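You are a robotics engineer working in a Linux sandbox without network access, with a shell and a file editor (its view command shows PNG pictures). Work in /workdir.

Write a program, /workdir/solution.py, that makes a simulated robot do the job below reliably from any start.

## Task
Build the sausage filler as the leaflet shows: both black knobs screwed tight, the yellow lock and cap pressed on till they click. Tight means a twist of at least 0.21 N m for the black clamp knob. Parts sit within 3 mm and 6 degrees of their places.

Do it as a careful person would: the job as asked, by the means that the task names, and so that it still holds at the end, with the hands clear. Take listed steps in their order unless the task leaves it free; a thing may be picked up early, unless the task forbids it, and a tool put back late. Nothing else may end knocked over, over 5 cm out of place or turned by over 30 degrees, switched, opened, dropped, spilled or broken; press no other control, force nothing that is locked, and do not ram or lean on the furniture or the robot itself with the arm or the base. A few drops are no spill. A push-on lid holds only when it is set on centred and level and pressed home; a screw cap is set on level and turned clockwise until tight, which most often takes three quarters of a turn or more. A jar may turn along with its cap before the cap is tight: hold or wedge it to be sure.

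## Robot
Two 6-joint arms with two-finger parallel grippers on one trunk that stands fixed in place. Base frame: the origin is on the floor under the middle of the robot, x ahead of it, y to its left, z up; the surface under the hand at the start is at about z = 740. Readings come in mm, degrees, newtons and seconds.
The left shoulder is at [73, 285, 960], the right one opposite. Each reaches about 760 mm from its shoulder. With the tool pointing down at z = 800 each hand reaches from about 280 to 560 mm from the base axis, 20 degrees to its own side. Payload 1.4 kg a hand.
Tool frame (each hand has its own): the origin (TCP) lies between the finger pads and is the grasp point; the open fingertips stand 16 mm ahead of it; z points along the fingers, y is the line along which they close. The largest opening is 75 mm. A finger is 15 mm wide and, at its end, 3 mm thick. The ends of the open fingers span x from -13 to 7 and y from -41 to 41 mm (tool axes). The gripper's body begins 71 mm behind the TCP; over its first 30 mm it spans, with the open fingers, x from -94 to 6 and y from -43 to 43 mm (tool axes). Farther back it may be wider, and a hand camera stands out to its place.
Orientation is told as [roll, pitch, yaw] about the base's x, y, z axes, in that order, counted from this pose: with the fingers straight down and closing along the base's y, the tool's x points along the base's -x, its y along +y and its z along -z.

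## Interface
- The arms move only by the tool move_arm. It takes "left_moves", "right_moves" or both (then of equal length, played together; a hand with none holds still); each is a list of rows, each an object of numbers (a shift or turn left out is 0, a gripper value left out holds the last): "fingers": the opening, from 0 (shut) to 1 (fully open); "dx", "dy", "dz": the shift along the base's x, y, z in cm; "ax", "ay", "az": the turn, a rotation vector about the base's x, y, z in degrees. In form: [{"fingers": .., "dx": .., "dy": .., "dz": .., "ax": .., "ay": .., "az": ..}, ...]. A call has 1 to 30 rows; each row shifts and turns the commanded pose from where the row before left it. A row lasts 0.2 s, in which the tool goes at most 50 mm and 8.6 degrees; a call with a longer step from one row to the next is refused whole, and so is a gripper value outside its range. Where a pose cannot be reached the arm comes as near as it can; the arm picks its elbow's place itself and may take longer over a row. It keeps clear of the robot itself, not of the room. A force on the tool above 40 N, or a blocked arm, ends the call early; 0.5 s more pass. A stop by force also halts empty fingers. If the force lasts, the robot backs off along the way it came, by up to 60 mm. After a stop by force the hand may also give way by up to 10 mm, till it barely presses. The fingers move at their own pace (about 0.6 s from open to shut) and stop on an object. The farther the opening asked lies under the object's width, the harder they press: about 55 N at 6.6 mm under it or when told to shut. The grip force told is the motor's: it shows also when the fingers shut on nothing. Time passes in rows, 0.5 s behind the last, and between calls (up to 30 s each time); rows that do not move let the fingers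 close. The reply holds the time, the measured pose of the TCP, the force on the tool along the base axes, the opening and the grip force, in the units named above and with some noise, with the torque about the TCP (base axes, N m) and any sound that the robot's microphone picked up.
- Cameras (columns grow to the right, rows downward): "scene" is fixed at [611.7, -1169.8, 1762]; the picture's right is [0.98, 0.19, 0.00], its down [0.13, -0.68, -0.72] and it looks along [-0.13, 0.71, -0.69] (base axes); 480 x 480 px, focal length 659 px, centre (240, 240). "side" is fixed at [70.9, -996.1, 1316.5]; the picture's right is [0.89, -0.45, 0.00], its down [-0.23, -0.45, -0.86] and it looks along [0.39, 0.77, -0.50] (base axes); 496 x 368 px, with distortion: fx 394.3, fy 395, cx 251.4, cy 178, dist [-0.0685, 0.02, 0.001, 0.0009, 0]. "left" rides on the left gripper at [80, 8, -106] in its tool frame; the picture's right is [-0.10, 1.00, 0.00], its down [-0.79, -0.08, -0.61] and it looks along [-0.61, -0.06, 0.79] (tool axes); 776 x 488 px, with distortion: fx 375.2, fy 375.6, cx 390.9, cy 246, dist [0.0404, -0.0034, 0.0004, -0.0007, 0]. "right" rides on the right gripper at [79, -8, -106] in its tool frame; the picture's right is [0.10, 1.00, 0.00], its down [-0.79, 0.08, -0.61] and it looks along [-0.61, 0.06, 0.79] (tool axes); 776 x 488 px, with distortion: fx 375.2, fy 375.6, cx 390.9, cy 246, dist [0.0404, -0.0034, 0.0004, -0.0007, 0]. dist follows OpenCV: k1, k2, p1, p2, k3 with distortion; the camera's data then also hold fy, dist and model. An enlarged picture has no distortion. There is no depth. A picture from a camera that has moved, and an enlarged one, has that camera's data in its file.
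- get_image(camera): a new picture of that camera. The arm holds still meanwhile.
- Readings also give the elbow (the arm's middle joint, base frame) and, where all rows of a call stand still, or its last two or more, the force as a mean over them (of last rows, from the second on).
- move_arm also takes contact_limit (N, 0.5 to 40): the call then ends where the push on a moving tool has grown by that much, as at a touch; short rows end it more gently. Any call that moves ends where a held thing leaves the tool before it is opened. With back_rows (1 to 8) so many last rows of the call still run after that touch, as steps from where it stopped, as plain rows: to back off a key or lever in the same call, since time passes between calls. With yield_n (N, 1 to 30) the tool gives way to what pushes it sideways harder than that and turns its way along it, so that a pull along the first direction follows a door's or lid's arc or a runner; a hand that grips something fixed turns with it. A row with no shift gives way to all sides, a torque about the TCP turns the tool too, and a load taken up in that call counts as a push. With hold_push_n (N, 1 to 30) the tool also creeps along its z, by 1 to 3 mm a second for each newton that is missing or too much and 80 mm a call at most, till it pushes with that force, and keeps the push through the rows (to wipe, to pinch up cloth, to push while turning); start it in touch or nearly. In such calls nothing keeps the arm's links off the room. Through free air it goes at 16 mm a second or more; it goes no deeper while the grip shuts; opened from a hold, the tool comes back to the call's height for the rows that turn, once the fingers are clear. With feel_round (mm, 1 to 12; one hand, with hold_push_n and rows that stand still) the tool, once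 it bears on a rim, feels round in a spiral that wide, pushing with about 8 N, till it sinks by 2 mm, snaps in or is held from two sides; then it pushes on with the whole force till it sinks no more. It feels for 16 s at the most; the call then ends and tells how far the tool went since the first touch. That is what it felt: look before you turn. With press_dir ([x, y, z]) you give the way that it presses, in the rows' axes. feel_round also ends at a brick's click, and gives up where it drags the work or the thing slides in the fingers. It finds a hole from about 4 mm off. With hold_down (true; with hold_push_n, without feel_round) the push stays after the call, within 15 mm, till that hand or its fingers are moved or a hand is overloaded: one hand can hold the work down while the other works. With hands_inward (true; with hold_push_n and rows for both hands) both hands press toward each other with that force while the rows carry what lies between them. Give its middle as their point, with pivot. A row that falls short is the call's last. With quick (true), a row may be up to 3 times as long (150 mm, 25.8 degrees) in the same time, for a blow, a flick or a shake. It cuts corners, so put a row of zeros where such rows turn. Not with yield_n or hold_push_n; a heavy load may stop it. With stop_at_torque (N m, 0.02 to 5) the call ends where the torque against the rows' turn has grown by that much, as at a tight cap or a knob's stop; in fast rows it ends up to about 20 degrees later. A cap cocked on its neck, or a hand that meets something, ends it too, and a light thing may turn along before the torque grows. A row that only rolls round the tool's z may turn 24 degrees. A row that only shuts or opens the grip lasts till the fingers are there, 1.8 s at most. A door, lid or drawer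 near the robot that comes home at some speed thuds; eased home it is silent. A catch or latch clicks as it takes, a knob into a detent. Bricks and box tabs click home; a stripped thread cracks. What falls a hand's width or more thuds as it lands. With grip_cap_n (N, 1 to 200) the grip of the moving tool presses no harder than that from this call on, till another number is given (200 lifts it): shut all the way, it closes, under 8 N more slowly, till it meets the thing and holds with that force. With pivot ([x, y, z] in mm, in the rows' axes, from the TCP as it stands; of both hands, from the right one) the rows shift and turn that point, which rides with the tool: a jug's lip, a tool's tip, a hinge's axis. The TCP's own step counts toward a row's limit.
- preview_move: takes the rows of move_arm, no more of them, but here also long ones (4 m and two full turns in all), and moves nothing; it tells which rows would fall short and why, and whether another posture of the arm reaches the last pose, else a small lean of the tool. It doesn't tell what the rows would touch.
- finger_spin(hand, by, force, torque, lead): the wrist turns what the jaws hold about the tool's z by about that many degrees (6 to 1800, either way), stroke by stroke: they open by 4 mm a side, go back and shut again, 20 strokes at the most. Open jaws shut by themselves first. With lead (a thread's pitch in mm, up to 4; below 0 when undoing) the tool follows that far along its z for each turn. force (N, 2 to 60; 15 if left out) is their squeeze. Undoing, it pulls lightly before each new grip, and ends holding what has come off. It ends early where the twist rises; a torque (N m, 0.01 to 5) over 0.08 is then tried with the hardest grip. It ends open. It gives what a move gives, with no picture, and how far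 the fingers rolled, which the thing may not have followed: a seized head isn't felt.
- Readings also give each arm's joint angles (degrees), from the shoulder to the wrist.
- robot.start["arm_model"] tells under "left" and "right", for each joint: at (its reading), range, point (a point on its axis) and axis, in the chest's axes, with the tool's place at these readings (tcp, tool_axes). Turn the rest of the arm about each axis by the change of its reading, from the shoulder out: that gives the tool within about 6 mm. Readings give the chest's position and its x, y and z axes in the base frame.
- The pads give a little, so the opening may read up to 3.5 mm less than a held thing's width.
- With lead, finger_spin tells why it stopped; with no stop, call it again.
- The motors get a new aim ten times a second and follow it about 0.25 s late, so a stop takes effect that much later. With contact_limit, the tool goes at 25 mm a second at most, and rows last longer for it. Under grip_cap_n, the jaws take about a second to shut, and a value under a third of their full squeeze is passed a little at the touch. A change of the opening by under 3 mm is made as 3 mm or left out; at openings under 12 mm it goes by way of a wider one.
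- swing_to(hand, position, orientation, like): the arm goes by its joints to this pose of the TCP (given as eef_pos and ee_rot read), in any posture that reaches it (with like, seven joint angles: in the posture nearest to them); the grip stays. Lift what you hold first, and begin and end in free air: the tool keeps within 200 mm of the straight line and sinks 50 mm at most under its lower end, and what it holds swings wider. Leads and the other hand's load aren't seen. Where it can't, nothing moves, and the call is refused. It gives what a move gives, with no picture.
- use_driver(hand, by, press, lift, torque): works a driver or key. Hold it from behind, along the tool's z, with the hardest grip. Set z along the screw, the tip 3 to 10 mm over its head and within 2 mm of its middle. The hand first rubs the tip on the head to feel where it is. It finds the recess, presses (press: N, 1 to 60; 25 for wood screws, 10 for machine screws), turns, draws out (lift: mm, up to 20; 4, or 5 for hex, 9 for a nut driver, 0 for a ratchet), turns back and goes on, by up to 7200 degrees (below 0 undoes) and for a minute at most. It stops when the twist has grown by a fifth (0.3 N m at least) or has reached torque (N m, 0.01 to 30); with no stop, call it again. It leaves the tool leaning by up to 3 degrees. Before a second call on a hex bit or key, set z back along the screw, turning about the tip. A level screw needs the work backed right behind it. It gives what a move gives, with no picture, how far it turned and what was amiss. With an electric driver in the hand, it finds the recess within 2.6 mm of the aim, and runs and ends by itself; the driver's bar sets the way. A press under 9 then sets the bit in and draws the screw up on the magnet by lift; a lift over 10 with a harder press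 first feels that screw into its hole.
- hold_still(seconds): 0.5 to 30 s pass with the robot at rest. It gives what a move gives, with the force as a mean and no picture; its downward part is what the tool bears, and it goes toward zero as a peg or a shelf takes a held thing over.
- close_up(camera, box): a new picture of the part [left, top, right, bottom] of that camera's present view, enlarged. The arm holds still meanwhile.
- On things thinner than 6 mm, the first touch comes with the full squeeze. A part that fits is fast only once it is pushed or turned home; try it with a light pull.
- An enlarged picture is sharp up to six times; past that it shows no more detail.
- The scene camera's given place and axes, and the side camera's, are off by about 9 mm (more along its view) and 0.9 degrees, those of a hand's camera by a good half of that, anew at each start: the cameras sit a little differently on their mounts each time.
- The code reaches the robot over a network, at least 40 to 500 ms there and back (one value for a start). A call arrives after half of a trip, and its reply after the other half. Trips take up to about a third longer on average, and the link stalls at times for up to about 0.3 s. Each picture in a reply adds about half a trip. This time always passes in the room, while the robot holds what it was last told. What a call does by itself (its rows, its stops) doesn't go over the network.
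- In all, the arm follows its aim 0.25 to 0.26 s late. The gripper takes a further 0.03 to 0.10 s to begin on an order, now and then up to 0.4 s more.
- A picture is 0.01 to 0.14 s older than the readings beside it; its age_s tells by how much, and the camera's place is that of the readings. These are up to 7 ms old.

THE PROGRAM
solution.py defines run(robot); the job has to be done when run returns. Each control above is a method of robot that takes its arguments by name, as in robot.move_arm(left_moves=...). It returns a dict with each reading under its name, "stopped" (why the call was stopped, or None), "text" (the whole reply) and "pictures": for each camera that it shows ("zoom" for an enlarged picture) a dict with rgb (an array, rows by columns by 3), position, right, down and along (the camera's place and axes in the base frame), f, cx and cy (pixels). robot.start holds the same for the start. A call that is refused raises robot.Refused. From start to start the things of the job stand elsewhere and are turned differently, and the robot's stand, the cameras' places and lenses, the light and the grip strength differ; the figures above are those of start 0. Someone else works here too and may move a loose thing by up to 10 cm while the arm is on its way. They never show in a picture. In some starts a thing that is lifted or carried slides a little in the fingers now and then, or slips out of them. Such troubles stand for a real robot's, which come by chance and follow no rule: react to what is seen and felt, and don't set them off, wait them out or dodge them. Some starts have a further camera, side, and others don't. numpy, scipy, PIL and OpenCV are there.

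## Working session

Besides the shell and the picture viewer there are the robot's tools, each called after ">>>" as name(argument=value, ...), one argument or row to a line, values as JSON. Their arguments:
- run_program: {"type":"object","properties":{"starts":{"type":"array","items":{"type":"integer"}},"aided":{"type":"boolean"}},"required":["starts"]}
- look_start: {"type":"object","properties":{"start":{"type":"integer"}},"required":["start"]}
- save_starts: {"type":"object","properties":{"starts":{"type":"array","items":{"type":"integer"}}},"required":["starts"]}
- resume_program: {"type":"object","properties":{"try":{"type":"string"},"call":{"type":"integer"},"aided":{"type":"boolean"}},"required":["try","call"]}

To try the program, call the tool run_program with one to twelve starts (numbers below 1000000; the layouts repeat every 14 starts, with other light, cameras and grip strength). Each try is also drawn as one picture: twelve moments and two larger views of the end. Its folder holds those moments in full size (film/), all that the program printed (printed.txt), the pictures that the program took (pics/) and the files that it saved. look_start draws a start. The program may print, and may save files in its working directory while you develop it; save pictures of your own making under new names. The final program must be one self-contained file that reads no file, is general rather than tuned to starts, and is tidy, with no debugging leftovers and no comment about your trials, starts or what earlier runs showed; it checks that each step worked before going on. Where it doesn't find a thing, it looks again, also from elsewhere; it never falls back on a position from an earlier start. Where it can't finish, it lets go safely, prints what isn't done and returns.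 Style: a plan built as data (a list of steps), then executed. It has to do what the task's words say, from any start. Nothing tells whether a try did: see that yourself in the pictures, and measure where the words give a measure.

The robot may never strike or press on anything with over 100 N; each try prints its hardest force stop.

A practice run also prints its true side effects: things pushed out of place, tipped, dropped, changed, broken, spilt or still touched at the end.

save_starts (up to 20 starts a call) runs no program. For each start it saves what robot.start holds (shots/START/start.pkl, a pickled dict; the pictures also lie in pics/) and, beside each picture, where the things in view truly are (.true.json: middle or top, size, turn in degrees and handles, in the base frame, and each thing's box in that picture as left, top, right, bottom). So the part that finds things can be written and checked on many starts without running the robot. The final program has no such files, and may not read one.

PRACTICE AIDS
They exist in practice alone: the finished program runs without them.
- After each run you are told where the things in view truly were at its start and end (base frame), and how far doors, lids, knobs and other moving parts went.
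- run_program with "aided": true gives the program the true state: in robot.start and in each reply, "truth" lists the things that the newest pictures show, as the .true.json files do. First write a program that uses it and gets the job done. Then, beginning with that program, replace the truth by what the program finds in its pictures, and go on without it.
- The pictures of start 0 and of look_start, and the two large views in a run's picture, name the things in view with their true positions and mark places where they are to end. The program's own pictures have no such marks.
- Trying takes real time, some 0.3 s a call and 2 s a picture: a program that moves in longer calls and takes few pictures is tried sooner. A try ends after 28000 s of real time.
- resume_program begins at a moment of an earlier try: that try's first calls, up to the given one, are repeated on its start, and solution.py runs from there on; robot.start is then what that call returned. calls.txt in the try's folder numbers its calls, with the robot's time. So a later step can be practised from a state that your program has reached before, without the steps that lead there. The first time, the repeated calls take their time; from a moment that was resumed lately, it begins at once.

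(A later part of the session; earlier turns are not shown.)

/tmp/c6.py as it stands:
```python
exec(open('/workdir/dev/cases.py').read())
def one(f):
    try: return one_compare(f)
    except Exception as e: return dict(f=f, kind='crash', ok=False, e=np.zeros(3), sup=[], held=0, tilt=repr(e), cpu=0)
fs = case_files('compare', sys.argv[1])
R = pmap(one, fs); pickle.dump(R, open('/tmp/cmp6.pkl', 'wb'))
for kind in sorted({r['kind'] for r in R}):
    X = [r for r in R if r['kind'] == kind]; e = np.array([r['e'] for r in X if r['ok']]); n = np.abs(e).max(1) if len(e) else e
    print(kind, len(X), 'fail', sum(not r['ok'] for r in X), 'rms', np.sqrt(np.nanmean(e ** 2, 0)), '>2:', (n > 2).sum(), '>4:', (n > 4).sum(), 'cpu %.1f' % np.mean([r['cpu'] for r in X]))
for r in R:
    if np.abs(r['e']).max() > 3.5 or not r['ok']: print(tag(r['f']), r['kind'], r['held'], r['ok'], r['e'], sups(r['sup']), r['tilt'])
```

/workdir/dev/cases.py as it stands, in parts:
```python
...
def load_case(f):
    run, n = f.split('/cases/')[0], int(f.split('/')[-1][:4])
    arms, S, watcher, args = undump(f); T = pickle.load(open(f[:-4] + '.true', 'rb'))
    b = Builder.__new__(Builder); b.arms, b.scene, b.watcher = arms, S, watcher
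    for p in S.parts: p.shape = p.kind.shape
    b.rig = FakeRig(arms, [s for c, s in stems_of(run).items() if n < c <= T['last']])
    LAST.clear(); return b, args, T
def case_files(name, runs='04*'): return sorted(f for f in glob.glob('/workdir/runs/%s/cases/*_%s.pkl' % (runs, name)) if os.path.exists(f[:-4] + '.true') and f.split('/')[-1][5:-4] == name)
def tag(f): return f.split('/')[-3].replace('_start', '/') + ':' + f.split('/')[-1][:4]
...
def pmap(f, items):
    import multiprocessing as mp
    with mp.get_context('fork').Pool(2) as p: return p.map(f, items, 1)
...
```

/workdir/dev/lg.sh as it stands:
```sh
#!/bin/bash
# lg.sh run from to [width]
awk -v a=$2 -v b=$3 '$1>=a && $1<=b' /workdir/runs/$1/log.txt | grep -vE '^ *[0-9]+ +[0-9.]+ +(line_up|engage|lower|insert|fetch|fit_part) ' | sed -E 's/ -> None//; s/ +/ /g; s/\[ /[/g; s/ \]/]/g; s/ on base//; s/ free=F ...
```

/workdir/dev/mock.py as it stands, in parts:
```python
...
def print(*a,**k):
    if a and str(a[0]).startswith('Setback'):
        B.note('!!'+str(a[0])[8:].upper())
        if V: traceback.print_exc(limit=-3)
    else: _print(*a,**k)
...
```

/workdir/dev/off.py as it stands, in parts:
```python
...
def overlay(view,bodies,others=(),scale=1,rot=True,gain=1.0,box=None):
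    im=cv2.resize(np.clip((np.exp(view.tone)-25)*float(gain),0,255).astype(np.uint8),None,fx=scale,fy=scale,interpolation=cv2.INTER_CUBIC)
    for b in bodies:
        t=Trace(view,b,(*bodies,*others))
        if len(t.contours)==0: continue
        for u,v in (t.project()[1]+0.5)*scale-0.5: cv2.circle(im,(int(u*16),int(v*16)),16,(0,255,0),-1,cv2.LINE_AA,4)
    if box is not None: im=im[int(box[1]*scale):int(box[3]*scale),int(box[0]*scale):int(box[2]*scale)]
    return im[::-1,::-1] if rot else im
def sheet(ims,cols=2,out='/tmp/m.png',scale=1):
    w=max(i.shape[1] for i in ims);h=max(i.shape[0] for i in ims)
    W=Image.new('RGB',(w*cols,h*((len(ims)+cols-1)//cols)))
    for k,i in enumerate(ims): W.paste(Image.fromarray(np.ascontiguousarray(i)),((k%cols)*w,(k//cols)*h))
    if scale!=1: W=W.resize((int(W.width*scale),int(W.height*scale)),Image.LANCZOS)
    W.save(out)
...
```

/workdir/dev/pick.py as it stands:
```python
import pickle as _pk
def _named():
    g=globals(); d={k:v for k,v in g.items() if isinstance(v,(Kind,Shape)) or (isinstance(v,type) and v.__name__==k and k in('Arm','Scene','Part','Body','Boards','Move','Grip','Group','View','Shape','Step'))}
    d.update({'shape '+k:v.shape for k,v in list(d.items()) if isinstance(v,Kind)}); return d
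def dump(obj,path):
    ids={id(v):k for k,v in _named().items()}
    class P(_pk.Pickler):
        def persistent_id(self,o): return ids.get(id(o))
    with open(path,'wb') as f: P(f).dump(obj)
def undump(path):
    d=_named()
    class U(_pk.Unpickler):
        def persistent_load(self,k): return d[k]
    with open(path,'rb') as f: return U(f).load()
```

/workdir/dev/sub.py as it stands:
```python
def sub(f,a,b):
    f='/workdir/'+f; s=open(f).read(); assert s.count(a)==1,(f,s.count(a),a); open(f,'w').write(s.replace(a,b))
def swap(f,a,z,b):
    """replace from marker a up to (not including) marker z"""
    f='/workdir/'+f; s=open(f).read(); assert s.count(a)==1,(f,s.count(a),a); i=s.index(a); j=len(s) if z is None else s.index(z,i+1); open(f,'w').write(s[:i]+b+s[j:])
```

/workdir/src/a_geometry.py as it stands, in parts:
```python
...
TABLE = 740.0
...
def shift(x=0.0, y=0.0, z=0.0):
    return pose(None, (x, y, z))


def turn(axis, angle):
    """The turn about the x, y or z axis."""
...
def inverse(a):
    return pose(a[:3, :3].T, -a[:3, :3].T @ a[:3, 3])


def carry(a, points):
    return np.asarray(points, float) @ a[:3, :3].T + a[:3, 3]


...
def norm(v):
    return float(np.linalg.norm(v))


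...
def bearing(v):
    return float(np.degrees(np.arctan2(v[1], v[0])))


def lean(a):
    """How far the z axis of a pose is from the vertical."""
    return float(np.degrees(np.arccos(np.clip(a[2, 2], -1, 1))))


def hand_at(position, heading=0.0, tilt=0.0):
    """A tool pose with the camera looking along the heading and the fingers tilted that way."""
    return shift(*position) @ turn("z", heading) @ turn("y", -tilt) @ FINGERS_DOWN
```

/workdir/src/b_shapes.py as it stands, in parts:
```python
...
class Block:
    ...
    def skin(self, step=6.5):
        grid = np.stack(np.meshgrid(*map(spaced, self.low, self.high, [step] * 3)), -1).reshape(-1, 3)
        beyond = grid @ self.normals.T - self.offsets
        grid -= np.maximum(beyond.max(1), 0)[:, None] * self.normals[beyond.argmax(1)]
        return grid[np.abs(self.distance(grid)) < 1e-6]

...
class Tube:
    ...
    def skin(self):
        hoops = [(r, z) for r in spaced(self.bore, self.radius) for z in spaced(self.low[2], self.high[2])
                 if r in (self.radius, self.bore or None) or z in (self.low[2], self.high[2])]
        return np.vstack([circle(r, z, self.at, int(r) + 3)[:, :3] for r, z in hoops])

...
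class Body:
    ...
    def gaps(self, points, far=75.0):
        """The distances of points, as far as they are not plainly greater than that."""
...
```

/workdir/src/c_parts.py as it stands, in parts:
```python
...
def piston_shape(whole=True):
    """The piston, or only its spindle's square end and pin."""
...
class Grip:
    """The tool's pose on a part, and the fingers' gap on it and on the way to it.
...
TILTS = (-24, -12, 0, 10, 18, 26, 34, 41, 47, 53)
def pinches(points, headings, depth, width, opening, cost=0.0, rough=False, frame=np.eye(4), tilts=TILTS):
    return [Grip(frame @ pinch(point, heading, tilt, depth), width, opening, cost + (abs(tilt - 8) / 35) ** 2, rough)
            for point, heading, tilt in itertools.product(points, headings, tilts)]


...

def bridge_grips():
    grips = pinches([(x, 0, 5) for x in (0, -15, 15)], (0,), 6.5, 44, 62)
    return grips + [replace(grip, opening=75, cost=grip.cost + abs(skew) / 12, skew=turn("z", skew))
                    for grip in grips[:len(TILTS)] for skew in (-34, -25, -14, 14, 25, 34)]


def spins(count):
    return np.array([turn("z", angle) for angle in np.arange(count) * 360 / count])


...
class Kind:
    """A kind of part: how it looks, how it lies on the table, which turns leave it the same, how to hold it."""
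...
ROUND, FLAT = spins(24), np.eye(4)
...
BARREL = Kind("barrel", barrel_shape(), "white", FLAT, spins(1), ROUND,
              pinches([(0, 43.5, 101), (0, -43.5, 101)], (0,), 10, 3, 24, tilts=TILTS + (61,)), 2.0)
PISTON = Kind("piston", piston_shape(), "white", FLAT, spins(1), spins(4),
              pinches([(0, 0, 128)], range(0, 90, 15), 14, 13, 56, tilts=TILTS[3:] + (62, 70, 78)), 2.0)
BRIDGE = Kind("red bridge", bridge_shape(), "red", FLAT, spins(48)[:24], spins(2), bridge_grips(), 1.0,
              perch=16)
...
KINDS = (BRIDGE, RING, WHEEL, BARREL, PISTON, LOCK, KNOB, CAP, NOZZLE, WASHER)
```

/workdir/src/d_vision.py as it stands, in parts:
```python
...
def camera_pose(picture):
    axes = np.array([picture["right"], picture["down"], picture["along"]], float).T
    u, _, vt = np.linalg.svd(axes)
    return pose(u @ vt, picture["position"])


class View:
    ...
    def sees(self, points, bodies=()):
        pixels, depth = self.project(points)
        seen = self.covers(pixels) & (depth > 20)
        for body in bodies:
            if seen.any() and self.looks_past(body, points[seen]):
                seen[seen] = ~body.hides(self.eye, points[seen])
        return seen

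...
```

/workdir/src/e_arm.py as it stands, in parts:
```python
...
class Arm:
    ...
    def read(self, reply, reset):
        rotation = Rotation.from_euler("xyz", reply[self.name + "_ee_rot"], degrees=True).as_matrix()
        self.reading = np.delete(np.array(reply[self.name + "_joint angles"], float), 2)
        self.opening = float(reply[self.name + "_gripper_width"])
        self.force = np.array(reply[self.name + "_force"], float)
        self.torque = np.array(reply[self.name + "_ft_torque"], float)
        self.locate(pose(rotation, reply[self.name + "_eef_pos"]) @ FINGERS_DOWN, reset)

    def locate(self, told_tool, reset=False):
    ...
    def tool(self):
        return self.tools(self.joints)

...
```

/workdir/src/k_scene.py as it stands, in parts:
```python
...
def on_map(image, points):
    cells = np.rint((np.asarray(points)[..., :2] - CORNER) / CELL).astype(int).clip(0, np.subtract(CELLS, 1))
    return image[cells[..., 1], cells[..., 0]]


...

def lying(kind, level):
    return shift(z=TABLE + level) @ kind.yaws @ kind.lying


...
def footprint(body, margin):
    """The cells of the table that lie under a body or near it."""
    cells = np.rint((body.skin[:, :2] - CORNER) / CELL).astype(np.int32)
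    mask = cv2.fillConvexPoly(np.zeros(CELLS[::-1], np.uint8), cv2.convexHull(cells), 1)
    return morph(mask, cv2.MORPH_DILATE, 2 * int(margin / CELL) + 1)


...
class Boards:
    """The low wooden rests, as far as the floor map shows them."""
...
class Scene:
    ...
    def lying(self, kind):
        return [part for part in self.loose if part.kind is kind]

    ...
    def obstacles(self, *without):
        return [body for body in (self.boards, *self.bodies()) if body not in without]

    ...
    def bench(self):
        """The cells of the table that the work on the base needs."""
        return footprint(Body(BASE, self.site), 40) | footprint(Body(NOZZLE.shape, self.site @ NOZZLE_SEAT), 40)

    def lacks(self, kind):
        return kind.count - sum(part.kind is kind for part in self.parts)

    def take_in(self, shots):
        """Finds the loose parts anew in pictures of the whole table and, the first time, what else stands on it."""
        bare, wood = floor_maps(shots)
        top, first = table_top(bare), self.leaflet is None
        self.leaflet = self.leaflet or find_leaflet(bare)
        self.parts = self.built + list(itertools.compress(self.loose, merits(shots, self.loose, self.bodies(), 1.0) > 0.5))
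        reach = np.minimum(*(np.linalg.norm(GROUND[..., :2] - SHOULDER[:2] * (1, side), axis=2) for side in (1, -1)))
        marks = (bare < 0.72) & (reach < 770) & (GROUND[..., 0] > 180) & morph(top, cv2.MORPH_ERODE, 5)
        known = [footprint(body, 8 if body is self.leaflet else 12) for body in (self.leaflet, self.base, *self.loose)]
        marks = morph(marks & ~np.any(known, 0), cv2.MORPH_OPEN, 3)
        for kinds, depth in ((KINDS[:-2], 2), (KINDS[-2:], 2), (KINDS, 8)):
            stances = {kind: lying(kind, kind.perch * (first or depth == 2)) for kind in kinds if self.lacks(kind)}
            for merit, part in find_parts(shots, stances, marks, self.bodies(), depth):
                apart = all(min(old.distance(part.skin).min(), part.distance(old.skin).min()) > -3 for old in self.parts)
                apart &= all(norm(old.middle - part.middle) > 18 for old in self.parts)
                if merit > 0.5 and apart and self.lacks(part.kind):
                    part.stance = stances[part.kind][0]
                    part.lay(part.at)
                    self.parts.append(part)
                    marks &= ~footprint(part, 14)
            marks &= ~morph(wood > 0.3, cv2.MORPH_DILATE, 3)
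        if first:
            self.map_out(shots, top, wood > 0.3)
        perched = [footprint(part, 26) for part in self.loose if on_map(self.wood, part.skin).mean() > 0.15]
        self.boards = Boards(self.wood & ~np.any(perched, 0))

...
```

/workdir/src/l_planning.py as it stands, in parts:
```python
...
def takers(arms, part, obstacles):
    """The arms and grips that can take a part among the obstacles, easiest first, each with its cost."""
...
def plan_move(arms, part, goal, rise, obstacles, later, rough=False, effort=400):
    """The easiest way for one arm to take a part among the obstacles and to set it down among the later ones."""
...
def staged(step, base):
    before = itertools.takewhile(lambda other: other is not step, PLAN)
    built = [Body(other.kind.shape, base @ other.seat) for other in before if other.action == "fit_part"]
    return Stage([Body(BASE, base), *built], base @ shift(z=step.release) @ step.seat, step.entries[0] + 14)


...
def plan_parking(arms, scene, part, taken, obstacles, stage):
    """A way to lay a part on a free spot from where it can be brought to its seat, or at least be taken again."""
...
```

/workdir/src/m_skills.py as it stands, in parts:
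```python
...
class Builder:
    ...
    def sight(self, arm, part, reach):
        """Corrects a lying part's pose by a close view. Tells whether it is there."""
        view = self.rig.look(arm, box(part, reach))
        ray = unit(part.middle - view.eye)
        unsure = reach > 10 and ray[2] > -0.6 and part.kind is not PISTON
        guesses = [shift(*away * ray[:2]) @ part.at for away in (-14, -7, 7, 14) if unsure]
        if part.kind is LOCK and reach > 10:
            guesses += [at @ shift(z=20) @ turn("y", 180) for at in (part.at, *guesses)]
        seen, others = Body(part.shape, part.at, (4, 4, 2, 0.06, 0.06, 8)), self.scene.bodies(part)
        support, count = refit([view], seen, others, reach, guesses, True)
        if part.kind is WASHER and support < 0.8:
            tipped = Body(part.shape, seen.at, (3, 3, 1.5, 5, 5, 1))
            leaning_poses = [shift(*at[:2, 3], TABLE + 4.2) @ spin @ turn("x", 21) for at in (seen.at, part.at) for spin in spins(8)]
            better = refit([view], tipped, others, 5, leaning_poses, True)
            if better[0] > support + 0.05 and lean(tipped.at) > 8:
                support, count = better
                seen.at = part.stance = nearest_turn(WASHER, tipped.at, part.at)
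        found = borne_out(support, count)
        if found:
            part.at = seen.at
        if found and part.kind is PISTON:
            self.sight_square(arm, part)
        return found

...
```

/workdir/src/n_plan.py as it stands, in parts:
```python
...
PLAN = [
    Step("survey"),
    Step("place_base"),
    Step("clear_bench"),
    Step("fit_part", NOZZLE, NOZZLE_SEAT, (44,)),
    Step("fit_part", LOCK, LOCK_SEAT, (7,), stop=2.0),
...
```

```bash
cd /workdir; cat > /tmp/ed.py <<'EOF'
exec(open('/workdir/dev/sub.py').read())
sub('src/c_parts.py', '''def bridge_grips():''', '''def piston_grips():
    """Grips on the spindle, and rough ones square to it, which stand a toppled piston up again."""
    square = [Grip(hand_at((0, 0, height), 0, tilt) @ shift(3, 0, -5), 13, 40, 4 + height / 100, True)
              for height, tilt in itertools.product((104, 126), (86, 94, 102))]
    return pinches([(0, 0, 128)], range(0, 90, 15), 14, 13, 56, tilts=TILTS[3:] + (62, 70, 78)) + square


def bridge_grips():''')
sub('src/c_parts.py', '''PISTON = Kind("piston", piston_shape(), "white", FLAT, spins(1), spins(4),
              pinches([(0, 0, 128)], range(0, 90, 15), 14, 13, 56, tilts=TILTS[3:] + (62, 70, 78)), 2.0)
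''', '''PISTON = Kind("piston", piston_shape(), "white", FLAT, spins(1), spins(4), piston_grips(), 2.0)
''')
sub('src/k_scene.py', '''def lying(kind, level):
    return shift(z=TABLE + level) @ kind.yaws @ kind.lying
''', '''def perched(kind):
    """The stances in which a part lies on its rest, if it has one."""
    return shift(z=kind.perch) @ on_table(kind)


def on_table(kind):
    return shift(z=TABLE) @ kind.yaws @ kind.lying


def toppled(kind):
    """The stances of a tall part that has fallen on its side."""
    at = turn("y", 103.1 if kind is PISTON else 90) @ shift(*-kind.centre)
    return shift(z=TABLE - carry(at, kind.shape.skin)[:, 2].min()) @ spins(48) @ at


# Which kinds are sought in which stances, and in how many pictures: at first, and when a part may have fallen.
FIRST_SEARCHES = ((KINDS[:-2], perched, 2), (KINDS[-2:], perched, 2), (KINDS, perched, 8))
LATER_SEARCHES = (*FIRST_SEARCHES[:2], (KINDS, on_table, 8), ((PISTON, BARREL), toppled, 4))
''')
sub('src/k_scene.py', '''        for kinds, depth in ((KINDS[:-2], 2), (KINDS[-2:], 2), (KINDS, 8)):
            stances = {kind: lying(kind, kind.perch * (first or depth == 2)) for kind in kinds if self.lacks(kind)}
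''', '''        for kinds, lying, depth in FIRST_SEARCHES if first else LATER_SEARCHES:
            stances = {kind: lying(kind) for kind in kinds if self.lacks(kind)}
''')
sub('src/k_scene.py', '''        perched = [footprint(part, 26) for part in self.loose if on_map(self.wood, part.skin).mean() > 0.15]
        self.boards = Boards(self.wood & ~np.any(perched, 0))''', '''        covered = [footprint(part, 26) for part in self.loose if on_map(self.wood, part.skin).mean() > 0.15]
        self.boards = Boards(self.wood & ~np.any(covered, 0))''')
sub('src/m_skills.py', '''        if found and part.kind is PISTON:
''', '''        if found and part.kind is PISTON and lean(part.at) < 20:
''')
EOF
python3 /tmp/ed.py; grep -n "lying(" src/*.py dev/*.py | grep -v "scene.lying\|S.lying" | head; cat dev/cases.py | head -60; ls runs/046_start52/cases | tail; cat /tmp/c6.out
```

```text
src/k_scene.py:193:    def lying(self, kind):
src/k_scene.py:238:            stances = {kind: lying(kind) for kind in kinds if self.lacks(kind)}
dev/mock.py:90:        p.place=p.seat=None; p.stance=lying(p.kind,p.kind.perch)[0]; p.shape=p.kind.shape; p.lay(p.at)
dev/t8.py:11:        want={k:lying(k,k.perch) for k in kinds if sum(p.kind is k for p in parts)<k.count}
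dev/x1.py:4:            p.place = p.seat; p.stance = lying(p.kind, p.kind.perch)[0]
# cases.py name [glob of runs] [-v] [kind] : re-runs recorded perception cases with the current src
exec(open('/workdir/dev/off.py').read()); exec(open('/workdir/dev/pick.py').read())
np.set_printoptions(precision=1, suppress=True, linewidth=200)
_stems = {}
def stems_of(run):
    if run not in _stems:
        calls = [int(l.split()[0]) for l in open(run + '/calls.txt') if l.split()[-1] in ('get_image', 'close_up')]
        files = sorted((f[:-4] for f in glob.glob(run + '/pics/*.png') if '/000_' not in f), key=lambda f: int(f.split('/')[-1].split('_')[0]))
        _stems[run] = dict(zip(calls[-len(files):], files))
    return _stems[run]
class FakeRig(Rig):
    def __init__(s, arms, stems): s.arms, s.pics, s.used = arms, [loadpic(f) for f in stems], set()
    def picture(s, arm, points=None):
        eye = (chain(arm.side, arm.reading)[0] @ arm.told_mount)[:3, 3]
        own = [k for k, p in enumerate(s.pics) if norm(np.array(p['position']) - eye) < 8]
        k = next((k for k in own if k not in s.used), own[-1]); s.used.add(k)
        arm.locate(camera_pose(s.pics[k]) @ inverse(arm.told_mount)); return s.pics[k]
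LAST = {}
_fit = fit
def fit(views, bodies, others=(), reaches=(3, 1.5, 0.7)):
    r = _fit(views, bodies, others, reaches); LAST['fit'] = (views, bodies, others, r); LAST['n'] = LAST.get('n', 0) + 1; return r
_refit = refit
def refit(views, body, others, *a, **k):
    r = _refit(views, body, others, *a, **k); LAST['fit'] = (views, [body], others, [r]); LAST.setdefault('refits', []).append(r); return r
def load_case(f):
    run, n = f.split('/cases/')[0], int(f.split('/')[-1][:4])
    arms, S, watcher, args = undump(f); T = pickle.load(open(f[:-4] + '.true', 'rb'))
    b = Builder.__new__(Builder); b.arms, b.scene, b.watcher = arms, S, watcher
    for p in S.parts: p.shape = p.kind.shape
    b.rig = FakeRig(arms, [s for c, s in stems_of(run).items() if n < c <= T['last']])
    LAST.clear(); return b, args, T
def case_files(name, runs='04*'): return sorted(f for f in glob.glob('/workdir/runs/%s/cases/*_%s.pkl' % (runs, name)) if os.path.exists(f[:-4] + '.true') and f.split('/')[-1][5:-4] == name)
def tag(f): return f.split('/')[-3].replace('_start', '/') + ':' + f.split('/')[-1][:4]
def show(out='/tmp/m.png', scale=.85):
    views, bodies, others, r = LAST['fit']; sheet([cv2.resize(overlay(v, bodies, others, gain=1.2), (776, 488)) for v in views], 2, out, scale)
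def pmap(f, items):
    import multiprocessing as mp
    with mp.get_context('fork').Pool(2) as p: return p.map(f, items, 1)
def one_compare(f):
    b, args, T = load_case(f); part = args[1]; t0 = time.process_time(); _b = borne_out; S = []; globals()['borne_out'] = lambda *s: (S.append(s), _b(*s))[1]; ok = b.compare(*args); globals()['borne_out'] = _b; r = (S[part is args[0].held:] + LAST['fit'][3])[:2]
    e = carry(inverse(b.scene.base.at), part.middle) - carry(inverse(T['base']), T['abs']) if T['abs'] is not None and T['base'] is not None else np.full(3, np.nan)
    if part.kind is KNOB: e = e - (0, 0, 2)
    return dict(f=f, kind=part.kind.name, held=part is args[0].held, ok=ok, e=e, sup=r, base=between(T['base'], b.scene.base.at)[[0, 1, 2, 5]] if T['base'] is not None else None, cpu=time.process_time() - t0, tilt=(round(lean(part.at), 1), T['tilt']))
def one_sight(f):
    b, args, T = load_case(f); arm, part = args[:2]; e0 = part.middle - T['abs'] if T['abs'] is not None else np.zeros(3)
    t0 = time.process_time(); ok = b.sight(arm, part, args[-1])
    return dict(f=f, kind=part.kind.name, reach=args[-1], ok=ok, e0=e0, e=part.middle - T['abs'] if T['abs'] is not None else np.zeros(3), sup=LAST['refits'], tilt=180 - lean(arm.tool), yaw=(round(bearing(part.at[:, 0])), T['yaw']), cpu=time.process_time() - t0)
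def one_held(f):
    b, args, T = load_case(f); arm = args[0]; part = arm.held; e0 = part.middle - T['abs'] if T['abs'] is not None else np.zeros(3); g0 = arm.grip
    ok = b.sight_held(*args[:2])
    return dict(f=f, kind=part.kind.name, ok=ok, e0=e0, e=part.middle - T['abs'] if T['abs'] is not None else np.zeros(3), sup=LAST['refits'], move=between(g0, arm.grip))
def sups(r): return ' '.join('%.2f/%d' % x for x in r)
0662_sight.pkl
0662_sight.true
0664_sight.pkl
0664_sight.true
0668_sight_held.pkl
0668_sight_held.true
0675_sight.pkl
0675_sight.true
0678_look_round.pkl
0678_look_round.true
```

```bash
cd /workdir; export OMP_NUM_THREADS=1 OPENBLAS_NUM_THREADS=1; sed -i 's/p.stance=lying(p.kind,p.kind.perch)\[0\]/p.stance=perched(p.kind)[0]/' dev/mock.py
cat > /tmp/t1.py <<'EOF'
exec(open('/workdir/dev/cases.py').read())
for f in case_files('look_round', '046_start52'):
    b, args, T = load_case(f); run = f.split('/cases/')[0]; n = int(f.split('/')[-1][:4])
    shots = []
    for k, p in enumerate(b.rig.pics[:14]):
        arm = b.arms[k % 2]; arm.aim = arm.reading; arm.push = 0 * arm.aim; arm.locate(camera_pose(p) @ inverse(arm.told_mount), True); shots.append((arm, arm.sensed, p))
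    t0 = time.process_time(); b.scene.take_in(shots)
    print(tag(f), len(b.rig.pics), [k.name for k in KINDS if b.scene.lacks(k)], [(p.middle, lean(p.at), bearing(p.at[:, 2])) for p in b.scene.lying(PISTON)], 'cpu %.0f' % (time.process_time() - t0))
    if b.scene.lying(PISTON):
        P = b.scene.lying(PISTON)[0]
        vs = sorted(map(view_of, shots), key=lambda v: -v.sees(P.skin[:100], []).mean() / norm(v.eye - P.middle))[:2]
        sheet([overlay(v, [P], gain=1.2) for v in vs])
EOF
rm -f /tmp/m.png; python3 /tmp/t1.py; grep -i "piston" runs/046_start52/printed.txt | tail -3; cat /tmp/c6.out
```

```text
046/52:0398 14 [] [(array([896.6, 257.8, 763.4]), 103.1, 21.29412150644271)] cpu 35
046/52:0437 14 [] [(array([886.2, 252.6, 763.4]), 103.1, 22.552167635412747)] cpu 29
046/52:0481 14 ['piston'] [] cpu 30
046/52:0525 14 [] [(array([884.2, 253. , 763.4]), 103.1, 22.614844676637947)] cpu 27
046/52:0552 14 [] [(array([886.5, 252.5, 763.4]), 103.1, 22.72157328703291)] cpu 31
046/52:0591 14 [] [(array([877.8, 263.8, 763.4]), 103.1, 29.502389833315373)] cpu 25
046/52:0636 14 [] [(array([893.7, 256. , 763.4]), 103.1, 20.635532551901324)] cpu 30
046/52:0678 14 ['piston'] [] cpu 32
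548 the piston is not to be seen.
701 the piston is not to be seen.
FAILED fit part (piston)
```

View /tmp/m.png

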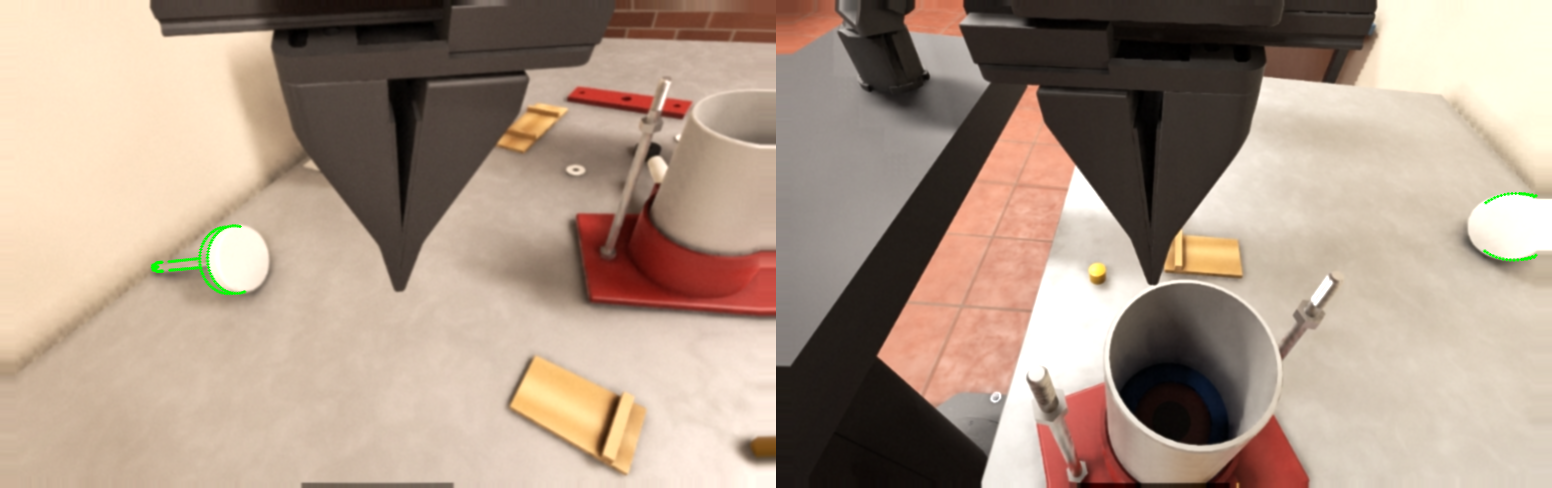

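```bash
cd /workdir; cat /tmp/c6.out; ps aux | grep -c "c6.py"; sed -n 366,376p runs/046_start52/log.txt | cut -c1-220
```

```text
barrel 41 fail 0 rms [1.7 1.5 0.9] >2: 5 >4: 3 cpu 2.5
black knob 62 fail 2 rms [0.7 0.8 0.3] >2: 0 >4: 0 cpu 3.5
blue ring 58 fail 0 rms [0.4 0.4 0.4] >2: 0 >4: 0 cpu 2.5
hand wheel 91 fail 0 rms [0.9 0.9 0.4] >2: 2 >4: 0 cpu 4.3
nozzle 36 fail 0 rms [0.7 0.5 0.5] >2: 0 >4: 0 cpu 1.9
piston 53 fail 6 rms [1.5 0.8 1.2] >2: 5 >4: 2 cpu 4.3
red bridge 79 fail 1 rms [0.7 0.7 0.5] >2: 2 >4: 0 cpu 3.8
washer 72 fail 1 rms [0.8 0.8 0.4] >2: 0 >4: 0 cpu 2.7
yellow cap 30 fail 0 rms [0.7 0.6 0.3] >2: 0 >4: 0 cpu 3.2
yellow lock 36 fail 0 rms [0.6 0.3 0.6] >2: 0 >4: 0 cpu 1.7
046/43:0341 barrel True True [-3.6  2.9  1.2] 0.69/640 0.89/399 (0.8, 1)
046/43:0355 barrel True True [-5.4  4.6  2.9] 0.76/638 0.77/367 (2.9, 3)
046/43:0366 barrel True True [-5.6  4.1  3.2] 0.78/614 0.77/389 (0.7, 1)
046/43:0388 barrel True True [-6.3  6.   3.1] 0.76/704 0.71/337 (0.9, 1)
046/43:0502 red bridge True False [-11.1  -6.    8.8] 0.57/1305 0.89/364 (0.3, 5)
046/43:0589 washer True False [ 2.4  2.8 -0.3] 0.73/1506 0.47/198 (10.9, 21)
046/51:0520 piston False True [-7.5  0.9  0.5] 0.74/1185 0.55/406 (0.6, 0)
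046/52:0425 piston False False [-566.1  -59.3  124.4] 0.58/790 0.25/385 (0.0, 103)
046/52:0429 piston False False [-566.1  -59.3  126.9] 0.58/812 0.23/436 (0.0, 103)
046/52:0579 piston False False [-566.1  -59.3  124.4] 0.78/948 0.16/453 (0.0, 103)
046/52:0583 piston False False [-566.1  -59.3  126.9] 0.79/903 0.17/488 (0.0, 103)
046/53:0750 black knob False False [-144.5    0.1   -0.5] 0.66/1521 0.37/382 (0.0, 0)
046/53:0754 black knob False False [-144.5    0.1    7.5] 0.71/1741 0.26/326 (0.0, 0)
046/55:0517 piston False False [-2.1 -0.6  0.4] 0.55/1063 0.62/359 (0.2, 0)
046/55:0521 piston False False [-3.5 -1.8  2.2] 0.56/1072 0.53/363 (0.3, 0)
046/55:0542 piston False True [-2.4 -0.5 -4.1] 0.60/1004 0.48/358 (1.6, 0)
1
 382  749.7      grasp left piston . 40.00
 384  754.2       settle left [763.9 233.6 882.7] [0. 0. 0.] 2.00 2 -> None miss [ 0.3 -1.6  1.5 -0.1 -0.2 -0. ] F [ 9. -1. -3.]
 385  756.5       glide left [763.9 233.6 866.7] 6 -> True miss [ 2.  -2.1  3.7 -0.2 -0.6 -0.4] F [-4.  0.  3.]
 386  758.1       settle left [763.9 233.6 866.7] [0. 0. 0.] 2.20 3 -> None miss [-0.3  1.1  0.4  0.3  0.4  0. ] F [-1.  1.  3.]
 389  762.0       sight_held left 6 -> True sup 0.70/30 open 12.2 err [0.6 3.7 7.6] tilt 5.9
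 389  762.0     =take -> True opening 12.2
 390  765.0     ! move_arm {} stopped in row 6 (left hand): the held thing left the tool; the commanded pose is now the measured one
 390  765.0  !!!! Setback: the piston has slipped from the fingers. call < <genexpr> < send < follow < follow < drive < travel < bring < fit_part < do
 390  765.0  back_out
 396  777.2    ! swing_to {'hand': 'left', 'position': [218.04986451648986, 450.6385282263792, 1032.9094621243096], 'orientation': [0.9428055576287339, -5.616494351267162, 19.27578999405755], 'like': [-40.3553828847537, 
 396  777.2   drive left [-40.   -5.1  97.4  81.7  90.5 -25. ] -> True q [-40.  -5.  97.  82.  90. -25.] F [4. 1. 2.]
```

```bash
cd /workdir; export OMP_NUM_THREADS=1 OPENBLAS_NUM_THREADS=1; cat > /tmp/t2.py <<'EOF'
exec(open('/workdir/dev/cases.py').read())
D = undump('runs/046_start52/state_372.pkl'); arms, S = D['arms'], D['rest']['scene']
for p in S.parts: p.shape = p.kind.shape
P = S.lying(PISTON)[0]; print('base', S.base.at[:2, 3])
rng = np.random.default_rng(0); T = toppled(PISTON); step = PLAN[8]; stage = staged(step, S.base.at)
def one(k):
    rng = np.random.default_rng(k)
    while True:
        at = shift(rng.uniform(330, 680), rng.uniform(-450, 450)) @ T[rng.integers(48)]
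        P.at = P.stance = at
        if min(b.gaps(P.skin).min() for b in S.obstacles(P)) > 3 and on_map(S.room, P.skin).min() > 0: break
    t = list(itertools.islice(takers(arms, P, S.obstacles()), 3))
    d = plan_move(arms, P, stage.seat, stage.rise, *[S.obstacles(P)] * 2)
    m = t and plan_parking(arms, S, P, S.bench(), S.obstacles(), stage)
    f = lambda m: m and '%s %.0f->%.0f z%.0f' % (m.arm.name, 180 - lean(m.source @ m.grip.tool), 180 - lean(m.goal @ m.grip.tool), m.grip.tool[2, 3])
    return '%s yaw %4.0f takers %d direct %s park %s' % (at[:2, 3].round(), bearing(at[:, 2]), len(t), f(d), f(m))
for r in pmap(one, range(30)): print(r)
EOF
time python3 /tmp/t2.py
```

```text
base [390.9 -31.6]
[ 563. -244.] yaw  105 takers 3 direct None park right 17->86 z101
[579.  70.] yaw  -67 takers 0 direct None park []
[ 532. -277.] yaw  -98 takers 3 direct None park right 17->86 z123
[ 524. -329.] yaw  -75 takers 0 direct None park []
[616.   7.] yaw   60 takers 0 direct None park []
[649. 267.] yaw  165 takers 0 direct None park []
[551. 195.] yaw  -90 takers 0 direct None park []
[584. 372.] yaw -158 takers 0 direct None park []
[621. 298.] yaw  112 takers 3 direct None park left 17->86 z123
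[635. 214.] yaw -150 takers 0 direct None park []
[629. 309.] yaw -158 takers 0 direct None park []
[635.  83.] yaw   45 takers 0 direct None park []
[614. 299.] yaw   38 takers 0 direct None park []
[598. 305.] yaw   23 takers 0 direct None park []
[646. 162.] yaw -112 takers 0 direct None park []
[567. 246.] yaw   82 takers 0 direct None park []
[419.  90.] yaw   30 takers 2 direct None park left 1->102 z122
[646. 280.] yaw   30 takers 0 direct None park []
[532. 168.] yaw  -98 takers 0 direct None park []
[596. 218.] yaw  112 takers 3 direct None park left 17->86 z123
[ 378. -331.] yaw -128 takers 3 direct None park right 17->86 z123
[640.  85.] yaw  165 takers 0 direct None park []
[526. -56.] yaw   30 takers 0 direct None park []
[573.  89.] yaw   90 takers 3 direct None park left 17->86 z123
[557. 269.] yaw   30 takers 0 direct None park []
[ 449. -485.] yaw   75 takers 3 direct None park right 17->86 z123
[544. 267.] yaw   23 takers 0 direct None park []
[606. -82.] yaw   90 takers 0 direct None park []
[614. 382.] yaw  -67 takers 0 direct None park []
[ 461. -334.] yaw  180 takers 0 direct None park []
real	0m4.932s
user	0m8.022s
sys	0m0.184s
```

```bash
cd /workdir; export OMP_NUM_THREADS=1 OPENBLAS_NUM_THREADS=1; cat /tmp/c3.py; rm -f /tmp/m.png; python3 /tmp/c3.py 046_start43 0388; dev/lg.sh 046_start43 320 400 170 | grep -v "glide\|settle\|swing_to"
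```

```text
exec(open('/workdir/dev/cases.py').read())
r = one_compare(glob.glob('/workdir/runs/%s/cases/%s_compare.pkl' % (sys.argv[1], sys.argv[2]))[0]); print(r['e'], sups(r['sup']), r['base'], r['tilt'], sups(LAST['refits'])); show(scale=.9)
[-6.3  6.   3.1] 0.76/704 0.71/337 [-3.6  9.  -0.7  0.6] (0.9, 1) 0.88/96 0.91/34 0.68/369 0.68/367 0.84/171
 322 698.9 drive left [4.1 56.6 57 13.9 81.1 -6.7] -> True q [4 57 57 14 81 -7] F [-6 1 2]
 323 698.9 sight left barrel 16 -> True sup 0.82/105 err [3 4.3 1.4] est [172.7 -337.3 56.9] true [168.8 -336 55] tilt 0.1/0 yaw -16.6/-87.0
 325 701.8 sight left barrel 5 -> True sup 0.86/110 err [2.5 4.7 1.3] est [173.2 -336.9 56.8] true [168.8 -336 55] tilt 0.1/0 yaw -16.0/-87.0
 325 701.8 grasp left barrel  40.00
 330 709.8 sight_held left 6 -> True sup 0.91/45 open 4.9 err [3.5 4 2.2] tilt 0.7
 330 709.8 =take -> True opening 4.9
 332 717.9 drive left [38.9 0.5 131.9 -5.3 88.9 -0.6] -> True q [39 0 132 -5 89 -0] F [6 -3 -2]
 333 717.9 sight_held left 8 -> True sup 0.93/99 open 4.2 err [-2.2 0.6 1.4] tilt 5.6
 335 724.5 drive right [23.5 1.8 125.9 26 76.2 17] -> True q [24 2 126 26 76 17] F [-2 -1 1]
 335 724.5 watch left [0 0 67.1] 22 right
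 337 724.5 sight_held left 4 <<run_path>.View object at 0x7f4aaf69a9d0> -> True sup 0.88/98 open 4.2 err [-1.8 0.3 1.2] tilt 5.6
 339 724.5 compare left barrel [0 0 67.1] -> True sup 0.74/742 0.69/371 true [-2.8 -2.7 134] relerr [-2.1 2.1 0.6] base [-0.3 2.3 0.6 0.4] tilt 5.6/5 yaw -135.3/157
 343 732.6 sight_held left 4 <<run_path>.View object at 0x7f4abf7b5fd0> -> True sup 0.90/97 open 4.2 err [-4.8 -0.2 2.4] tilt 0.8
 345 732.6 compare left barrel [0 0 67.1] None -> True sup 0.77/642 0.76/403 true [1.2 -3.1 126] relerr [-3.6 2.9 1.2] base [-2.9 3.2 0.2 1] tilt 0.8/1 yaw -135.7/157
 349 745.7 dip miss [-3.2 3.2 -7 1.1 1.2 0.3] dq [-0.02, 0.99, -0.17, -0.92, -0.28, -0.17] F [-6 4 -1]
 350 752.1 stir left [0 0 59.1] offset [1 7.1 1.6 1.4 -0.4 -0.6] F [-6 2 0]
 351 754.9 dip miss [-1 -0.6 0.4 -0.1 -0 -0.1] dq [-0.18, -1.57, -0.09, 0.01, -0.08, -0.1] F [0 0 -8]
 357 760.8 sight_held left 4 <<run_path>.View object at 0x7f4aad317bd0> -> True sup 0.89/97 open 4.1 err [-6.3 1.3 1.7] tilt 2.6
 359 760.8 compare left barrel [0 0 67.1] None -> True sup 0.75/633 0.71/385 true [1 -5.1 124] relerr [-5.4 4.6 2.9] base [-3.3 6.5 -1 0.3] tilt 2.9/3 yaw -134.2/157
 362 770.2 dip miss [-3.1 1.9 -8 0.4 1.1 0.1] dq [0.03, 0.77, -0.67, 0.2, 0.14, -0.31] F [-7 4 -1]
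 363 776.6 stir left [0 0 59.1] offset [-3.8 4.5 8.4 0.7 -0 -0.9] F [-6 2 1]
 364 779 dip miss [-2.4 0.7 -7.7 0.4 1 0.1] dq [-0.04, 0.11, -0.4, 0.19, 0.12, -0.37] F [-8 4 1]
 365 780.7 dip miss [-0.7 -0.5 -0.9 0.2 0.1 -0] dq [-0.18, -0.6, 0.04, -0.09, -0.18, -0.05] F [2 -3 -4]
 368 782.3 sight_held left 4 <<run_path>.View object at 0x7f4aaf69a8d0> -> True sup 0.89/98 open 4.1 err [-6.8 1.6 2.2] tilt 0.5
 370 782.3 compare left barrel [0 0 67.1] None -> True sup 0.74/626 0.60/398 true [2 -5.2 122] relerr [-5.6 4.1 3.2] base [-3.4 7.5 -1 0] tilt 0.7/1 yaw -135.4/155
 376 797.8 dip miss [-0.5 0.9 -8.2 0.7 0.9 0.2] dq [-0.01, 0.12, -0.05, 0.13, -0.16, -0.09] F [-5 2 3]
 377 804.3 stir left [0 0 59.1] offset [-3.8 5.1 8.2 0.8 -0.1 -1] F [-6 1 3]
 378 806.7 dip miss [-2.1 0 -7.8 0.6 1 0.1] dq [-0.17, -0.09, -0.18, 0.08, -0.05, -0.31] F [-6 4 1]
 379 808.4 dip miss [0.1 -1.6 1.3 -0.3 -0.3 -0.2] dq [-0.17, -0.34, -0.06, 0.36, -0.02, -0.01] F [1 -2 -6]
 382 815.5 drive right [25.2 39.6 80.5 50.9 81.4 -21.5] -> True q [25 40 80 51 82 -22] F [-6 -4 -0]
 382 815.5 watch left [0 0 67.1] 8 right
 384 815.5 sight_held left 4 <<run_path>.View object at 0x7f4aad3176d0> -> True sup 0.87/96 open 3.9 err [-8.6 1.9 2.6] tilt 0.8
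 386 815.5 compare left barrel [0 0 67.1] None -> False sup 0.66/717 0.76/315 true [3.8 -7.3 123] relerr [-5.1 5.9 3.5] base [-3.4 7.5 -1 0] tilt 0.8/1 yaw -135.2/155
 388 827.3 drive right [29.9 8.8 128.9 21.2 82.3 36.5] -> True q [30 9 129 21 82 36] F [4 1 -1]
 388 827.3 watch left [0 0 67.1] 8 right
 390 827.3 sight_held left 4 <<run_path>.View object at 0x7f4aaf69a9d0> -> True sup 0.88/96 open 3.9 err [-8.5 2.1 2.3] tilt 0.8
 392 827.3 compare left barrel [0 0 67.1] None -> True sup 0.72/765 0.55/354 true [3.8 -7.3 123] relerr [-0.9 1.1 -0.5] base [-7.8 2.8 2.9 -0.2] tilt 1.0/1 yaw -134.9/155
 398 840.3 dip miss [-2.5 1.8 -4.8 0.5 1 -0.2] dq [0.13, 1.25, -0.1, -0.6, 0.39, 0.1] F [-2 2 1]
 399 846.7 stir left [0 0 59.1] offset [1.6 6.4 -0 1.4 -0.7 -0.3] F [-4 1 0]
 400 849.8 dip miss [-0.8 -1 0.9 -0.1 -0.2 -0] dq [-0.23, -1.77, -0.13, 0.15, -0.15, -0.12] F [0 -0 -6]
```

View /tmp/m.png

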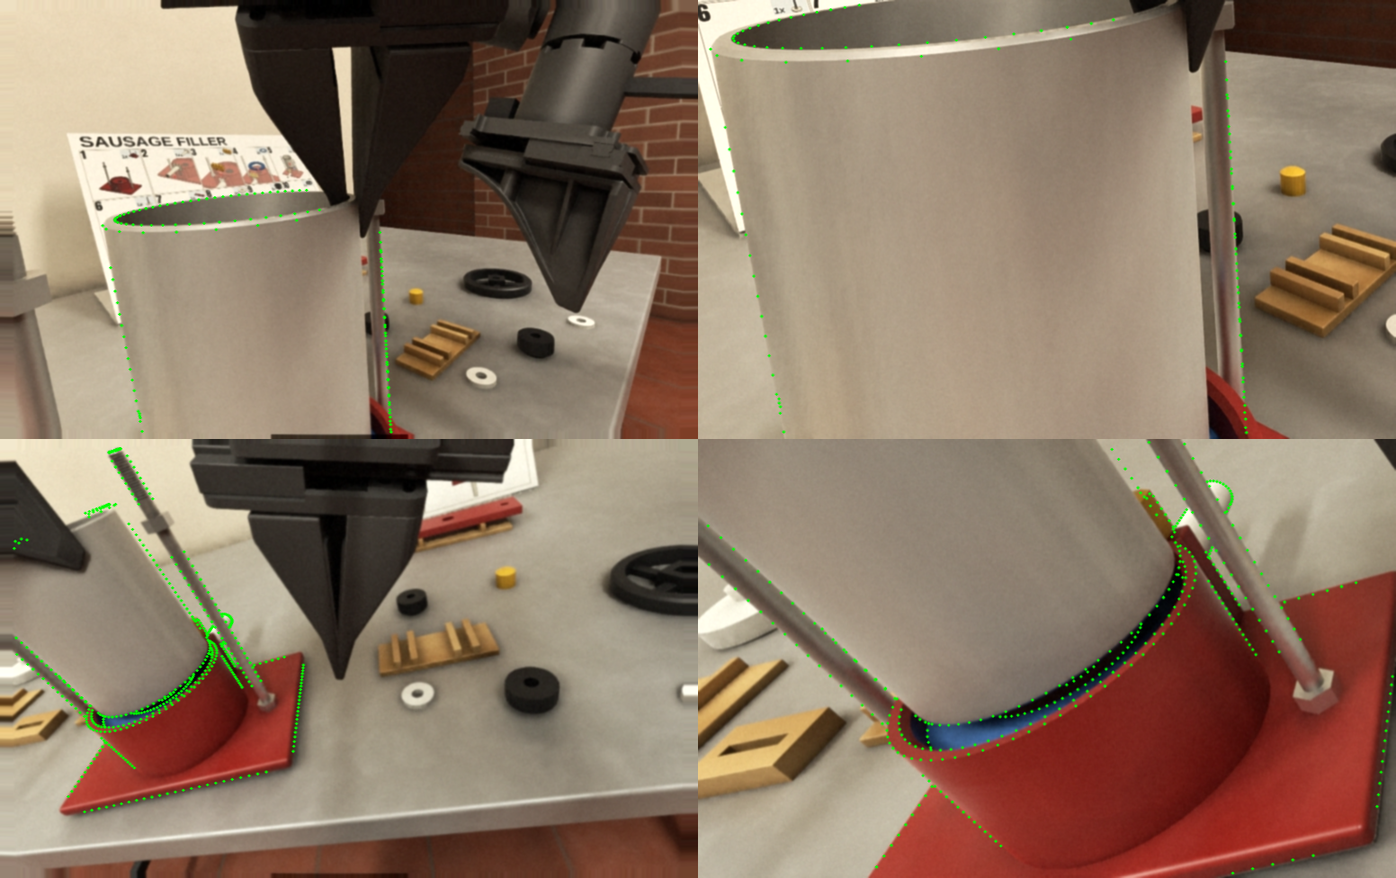

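```bash
cd /workdir; dev/lg.sh 046_start43 400 425 170 | grep -v "glide\|settle\|swing_to"; dev/lg.sh 046_start43 343 352 170 | grep -v "swing_to"
```

```text
 400 849.8 dip miss [-0.8 -1 0.9 -0.1 -0.2 -0] dq [-0.23, -1.77, -0.13, 0.15, -0.15, -0.12] F [0 -0 -6]
 403 851.2 sight_held left 4 <<run_path>.View object at 0x7f4ac51418d0> -> True sup 0.64/96 open 3.7 err [-12 1.8 2.9] tilt 2.1
 405 851.2 compare left barrel [0 0 67.1] None -> True sup 0.58/723 0.81/348 true [0.1 -4 124] relerr [-1.3 0.9 0.1] base [-4.6 2.1 2 -0.2] tilt 2.4/3 yaw -135.1/154
 411 865.3 dip miss [-0.6 0.8 -4 0.3 0.3 0.1] dq [-0.0, 0.91, -0.36, 0.35, -0.11, -0] F [-5 2 -2]
 412 871.7 stir left [0 0 59.1] offset [-0.3 1.1 -3.3 0.7 -0.1 -0.1] F [-6 3 -3]
 412 871.7 =engage -> [0 0 59.1] offset [-0.3 1.1 -3.3 0.7 -0.1 -0.1]
 412 871.7 =lower -> True offset [-0.3 1.1 -3.3 0.7 -0.1 -0.1]
 415 877 let_go left  30 
 419 877 compare left barrel [0 0 169.1] -> True sup 0.51/583 0.79/428 true [-0.5 1.1 114] relerr [-0.2 0.2 0.5] base [-1.2 1.3 0.8 -0] tilt 0.2/0 yaw -135.2/157
 419 877 inspect left barrel  -> True hue 0.89/73 0.90/73 0.93/74 0.94/54
 419 877 #### checkpoint before step 8 cpu 135
 419 877 do fit_part piston
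 419 877 left_at_work fit_part piston
 419 877 bring fit_part piston
 419 877 uncover Kind(name='piston', shape=<<run_path>.Shape object at 0x7f4a
 419 877 take piston Move(left tilt 41->41 cost 3.9)
 421 884.1 drive right [-40 -5.1 97.4 81.7 90.5 -25] -> True q [-40 -5 98 81 90 -25] F [2 1 -3]
 423 890.3 drive left [-40 -5.1 97.4 81.7 90.5 -25] -> True q [-40 -5 97 82 91 -25] F [0 1 -2]
 343 732.6 sight_held left 4 <<run_path>.View object at 0x7f4abf7b5fd0> -> True sup 0.90/97 open 4.2 err [-4.8 -0.2 2.4] tilt 0.8
 345 732.6 compare left barrel [0 0 67.1] None -> True sup 0.77/642 0.76/403 true [1.2 -3.1 126] relerr [-3.6 2.9 1.2] base [-2.9 3.2 0.2 1] tilt 0.8/1 yaw -135.7/157
 348 742.8 settle left [367.3 43.2 918.4] [80.9 38.6 70.6] 0.60 5 True miss [-0 0.3 -0.7 -0.2 -0.1 0.6] F [-4 3 -2]
 349 745.7 dip miss [-3.2 3.2 -7 1.1 1.2 0.3] dq [-0.02, 0.99, -0.17, -0.92, -0.28, -0.17] F [-6 4 -1]
 350 752.1 stir left [0 0 59.1] offset [1 7.1 1.6 1.4 -0.4 -0.6] F [-6 2 0]
 351 754.9 dip miss [-1 -0.6 0.4 -0.1 -0 -0.1] dq [-0.18, -1.57, -0.09, 0.01, -0.08, -0.1] F [0 0 -8]
```

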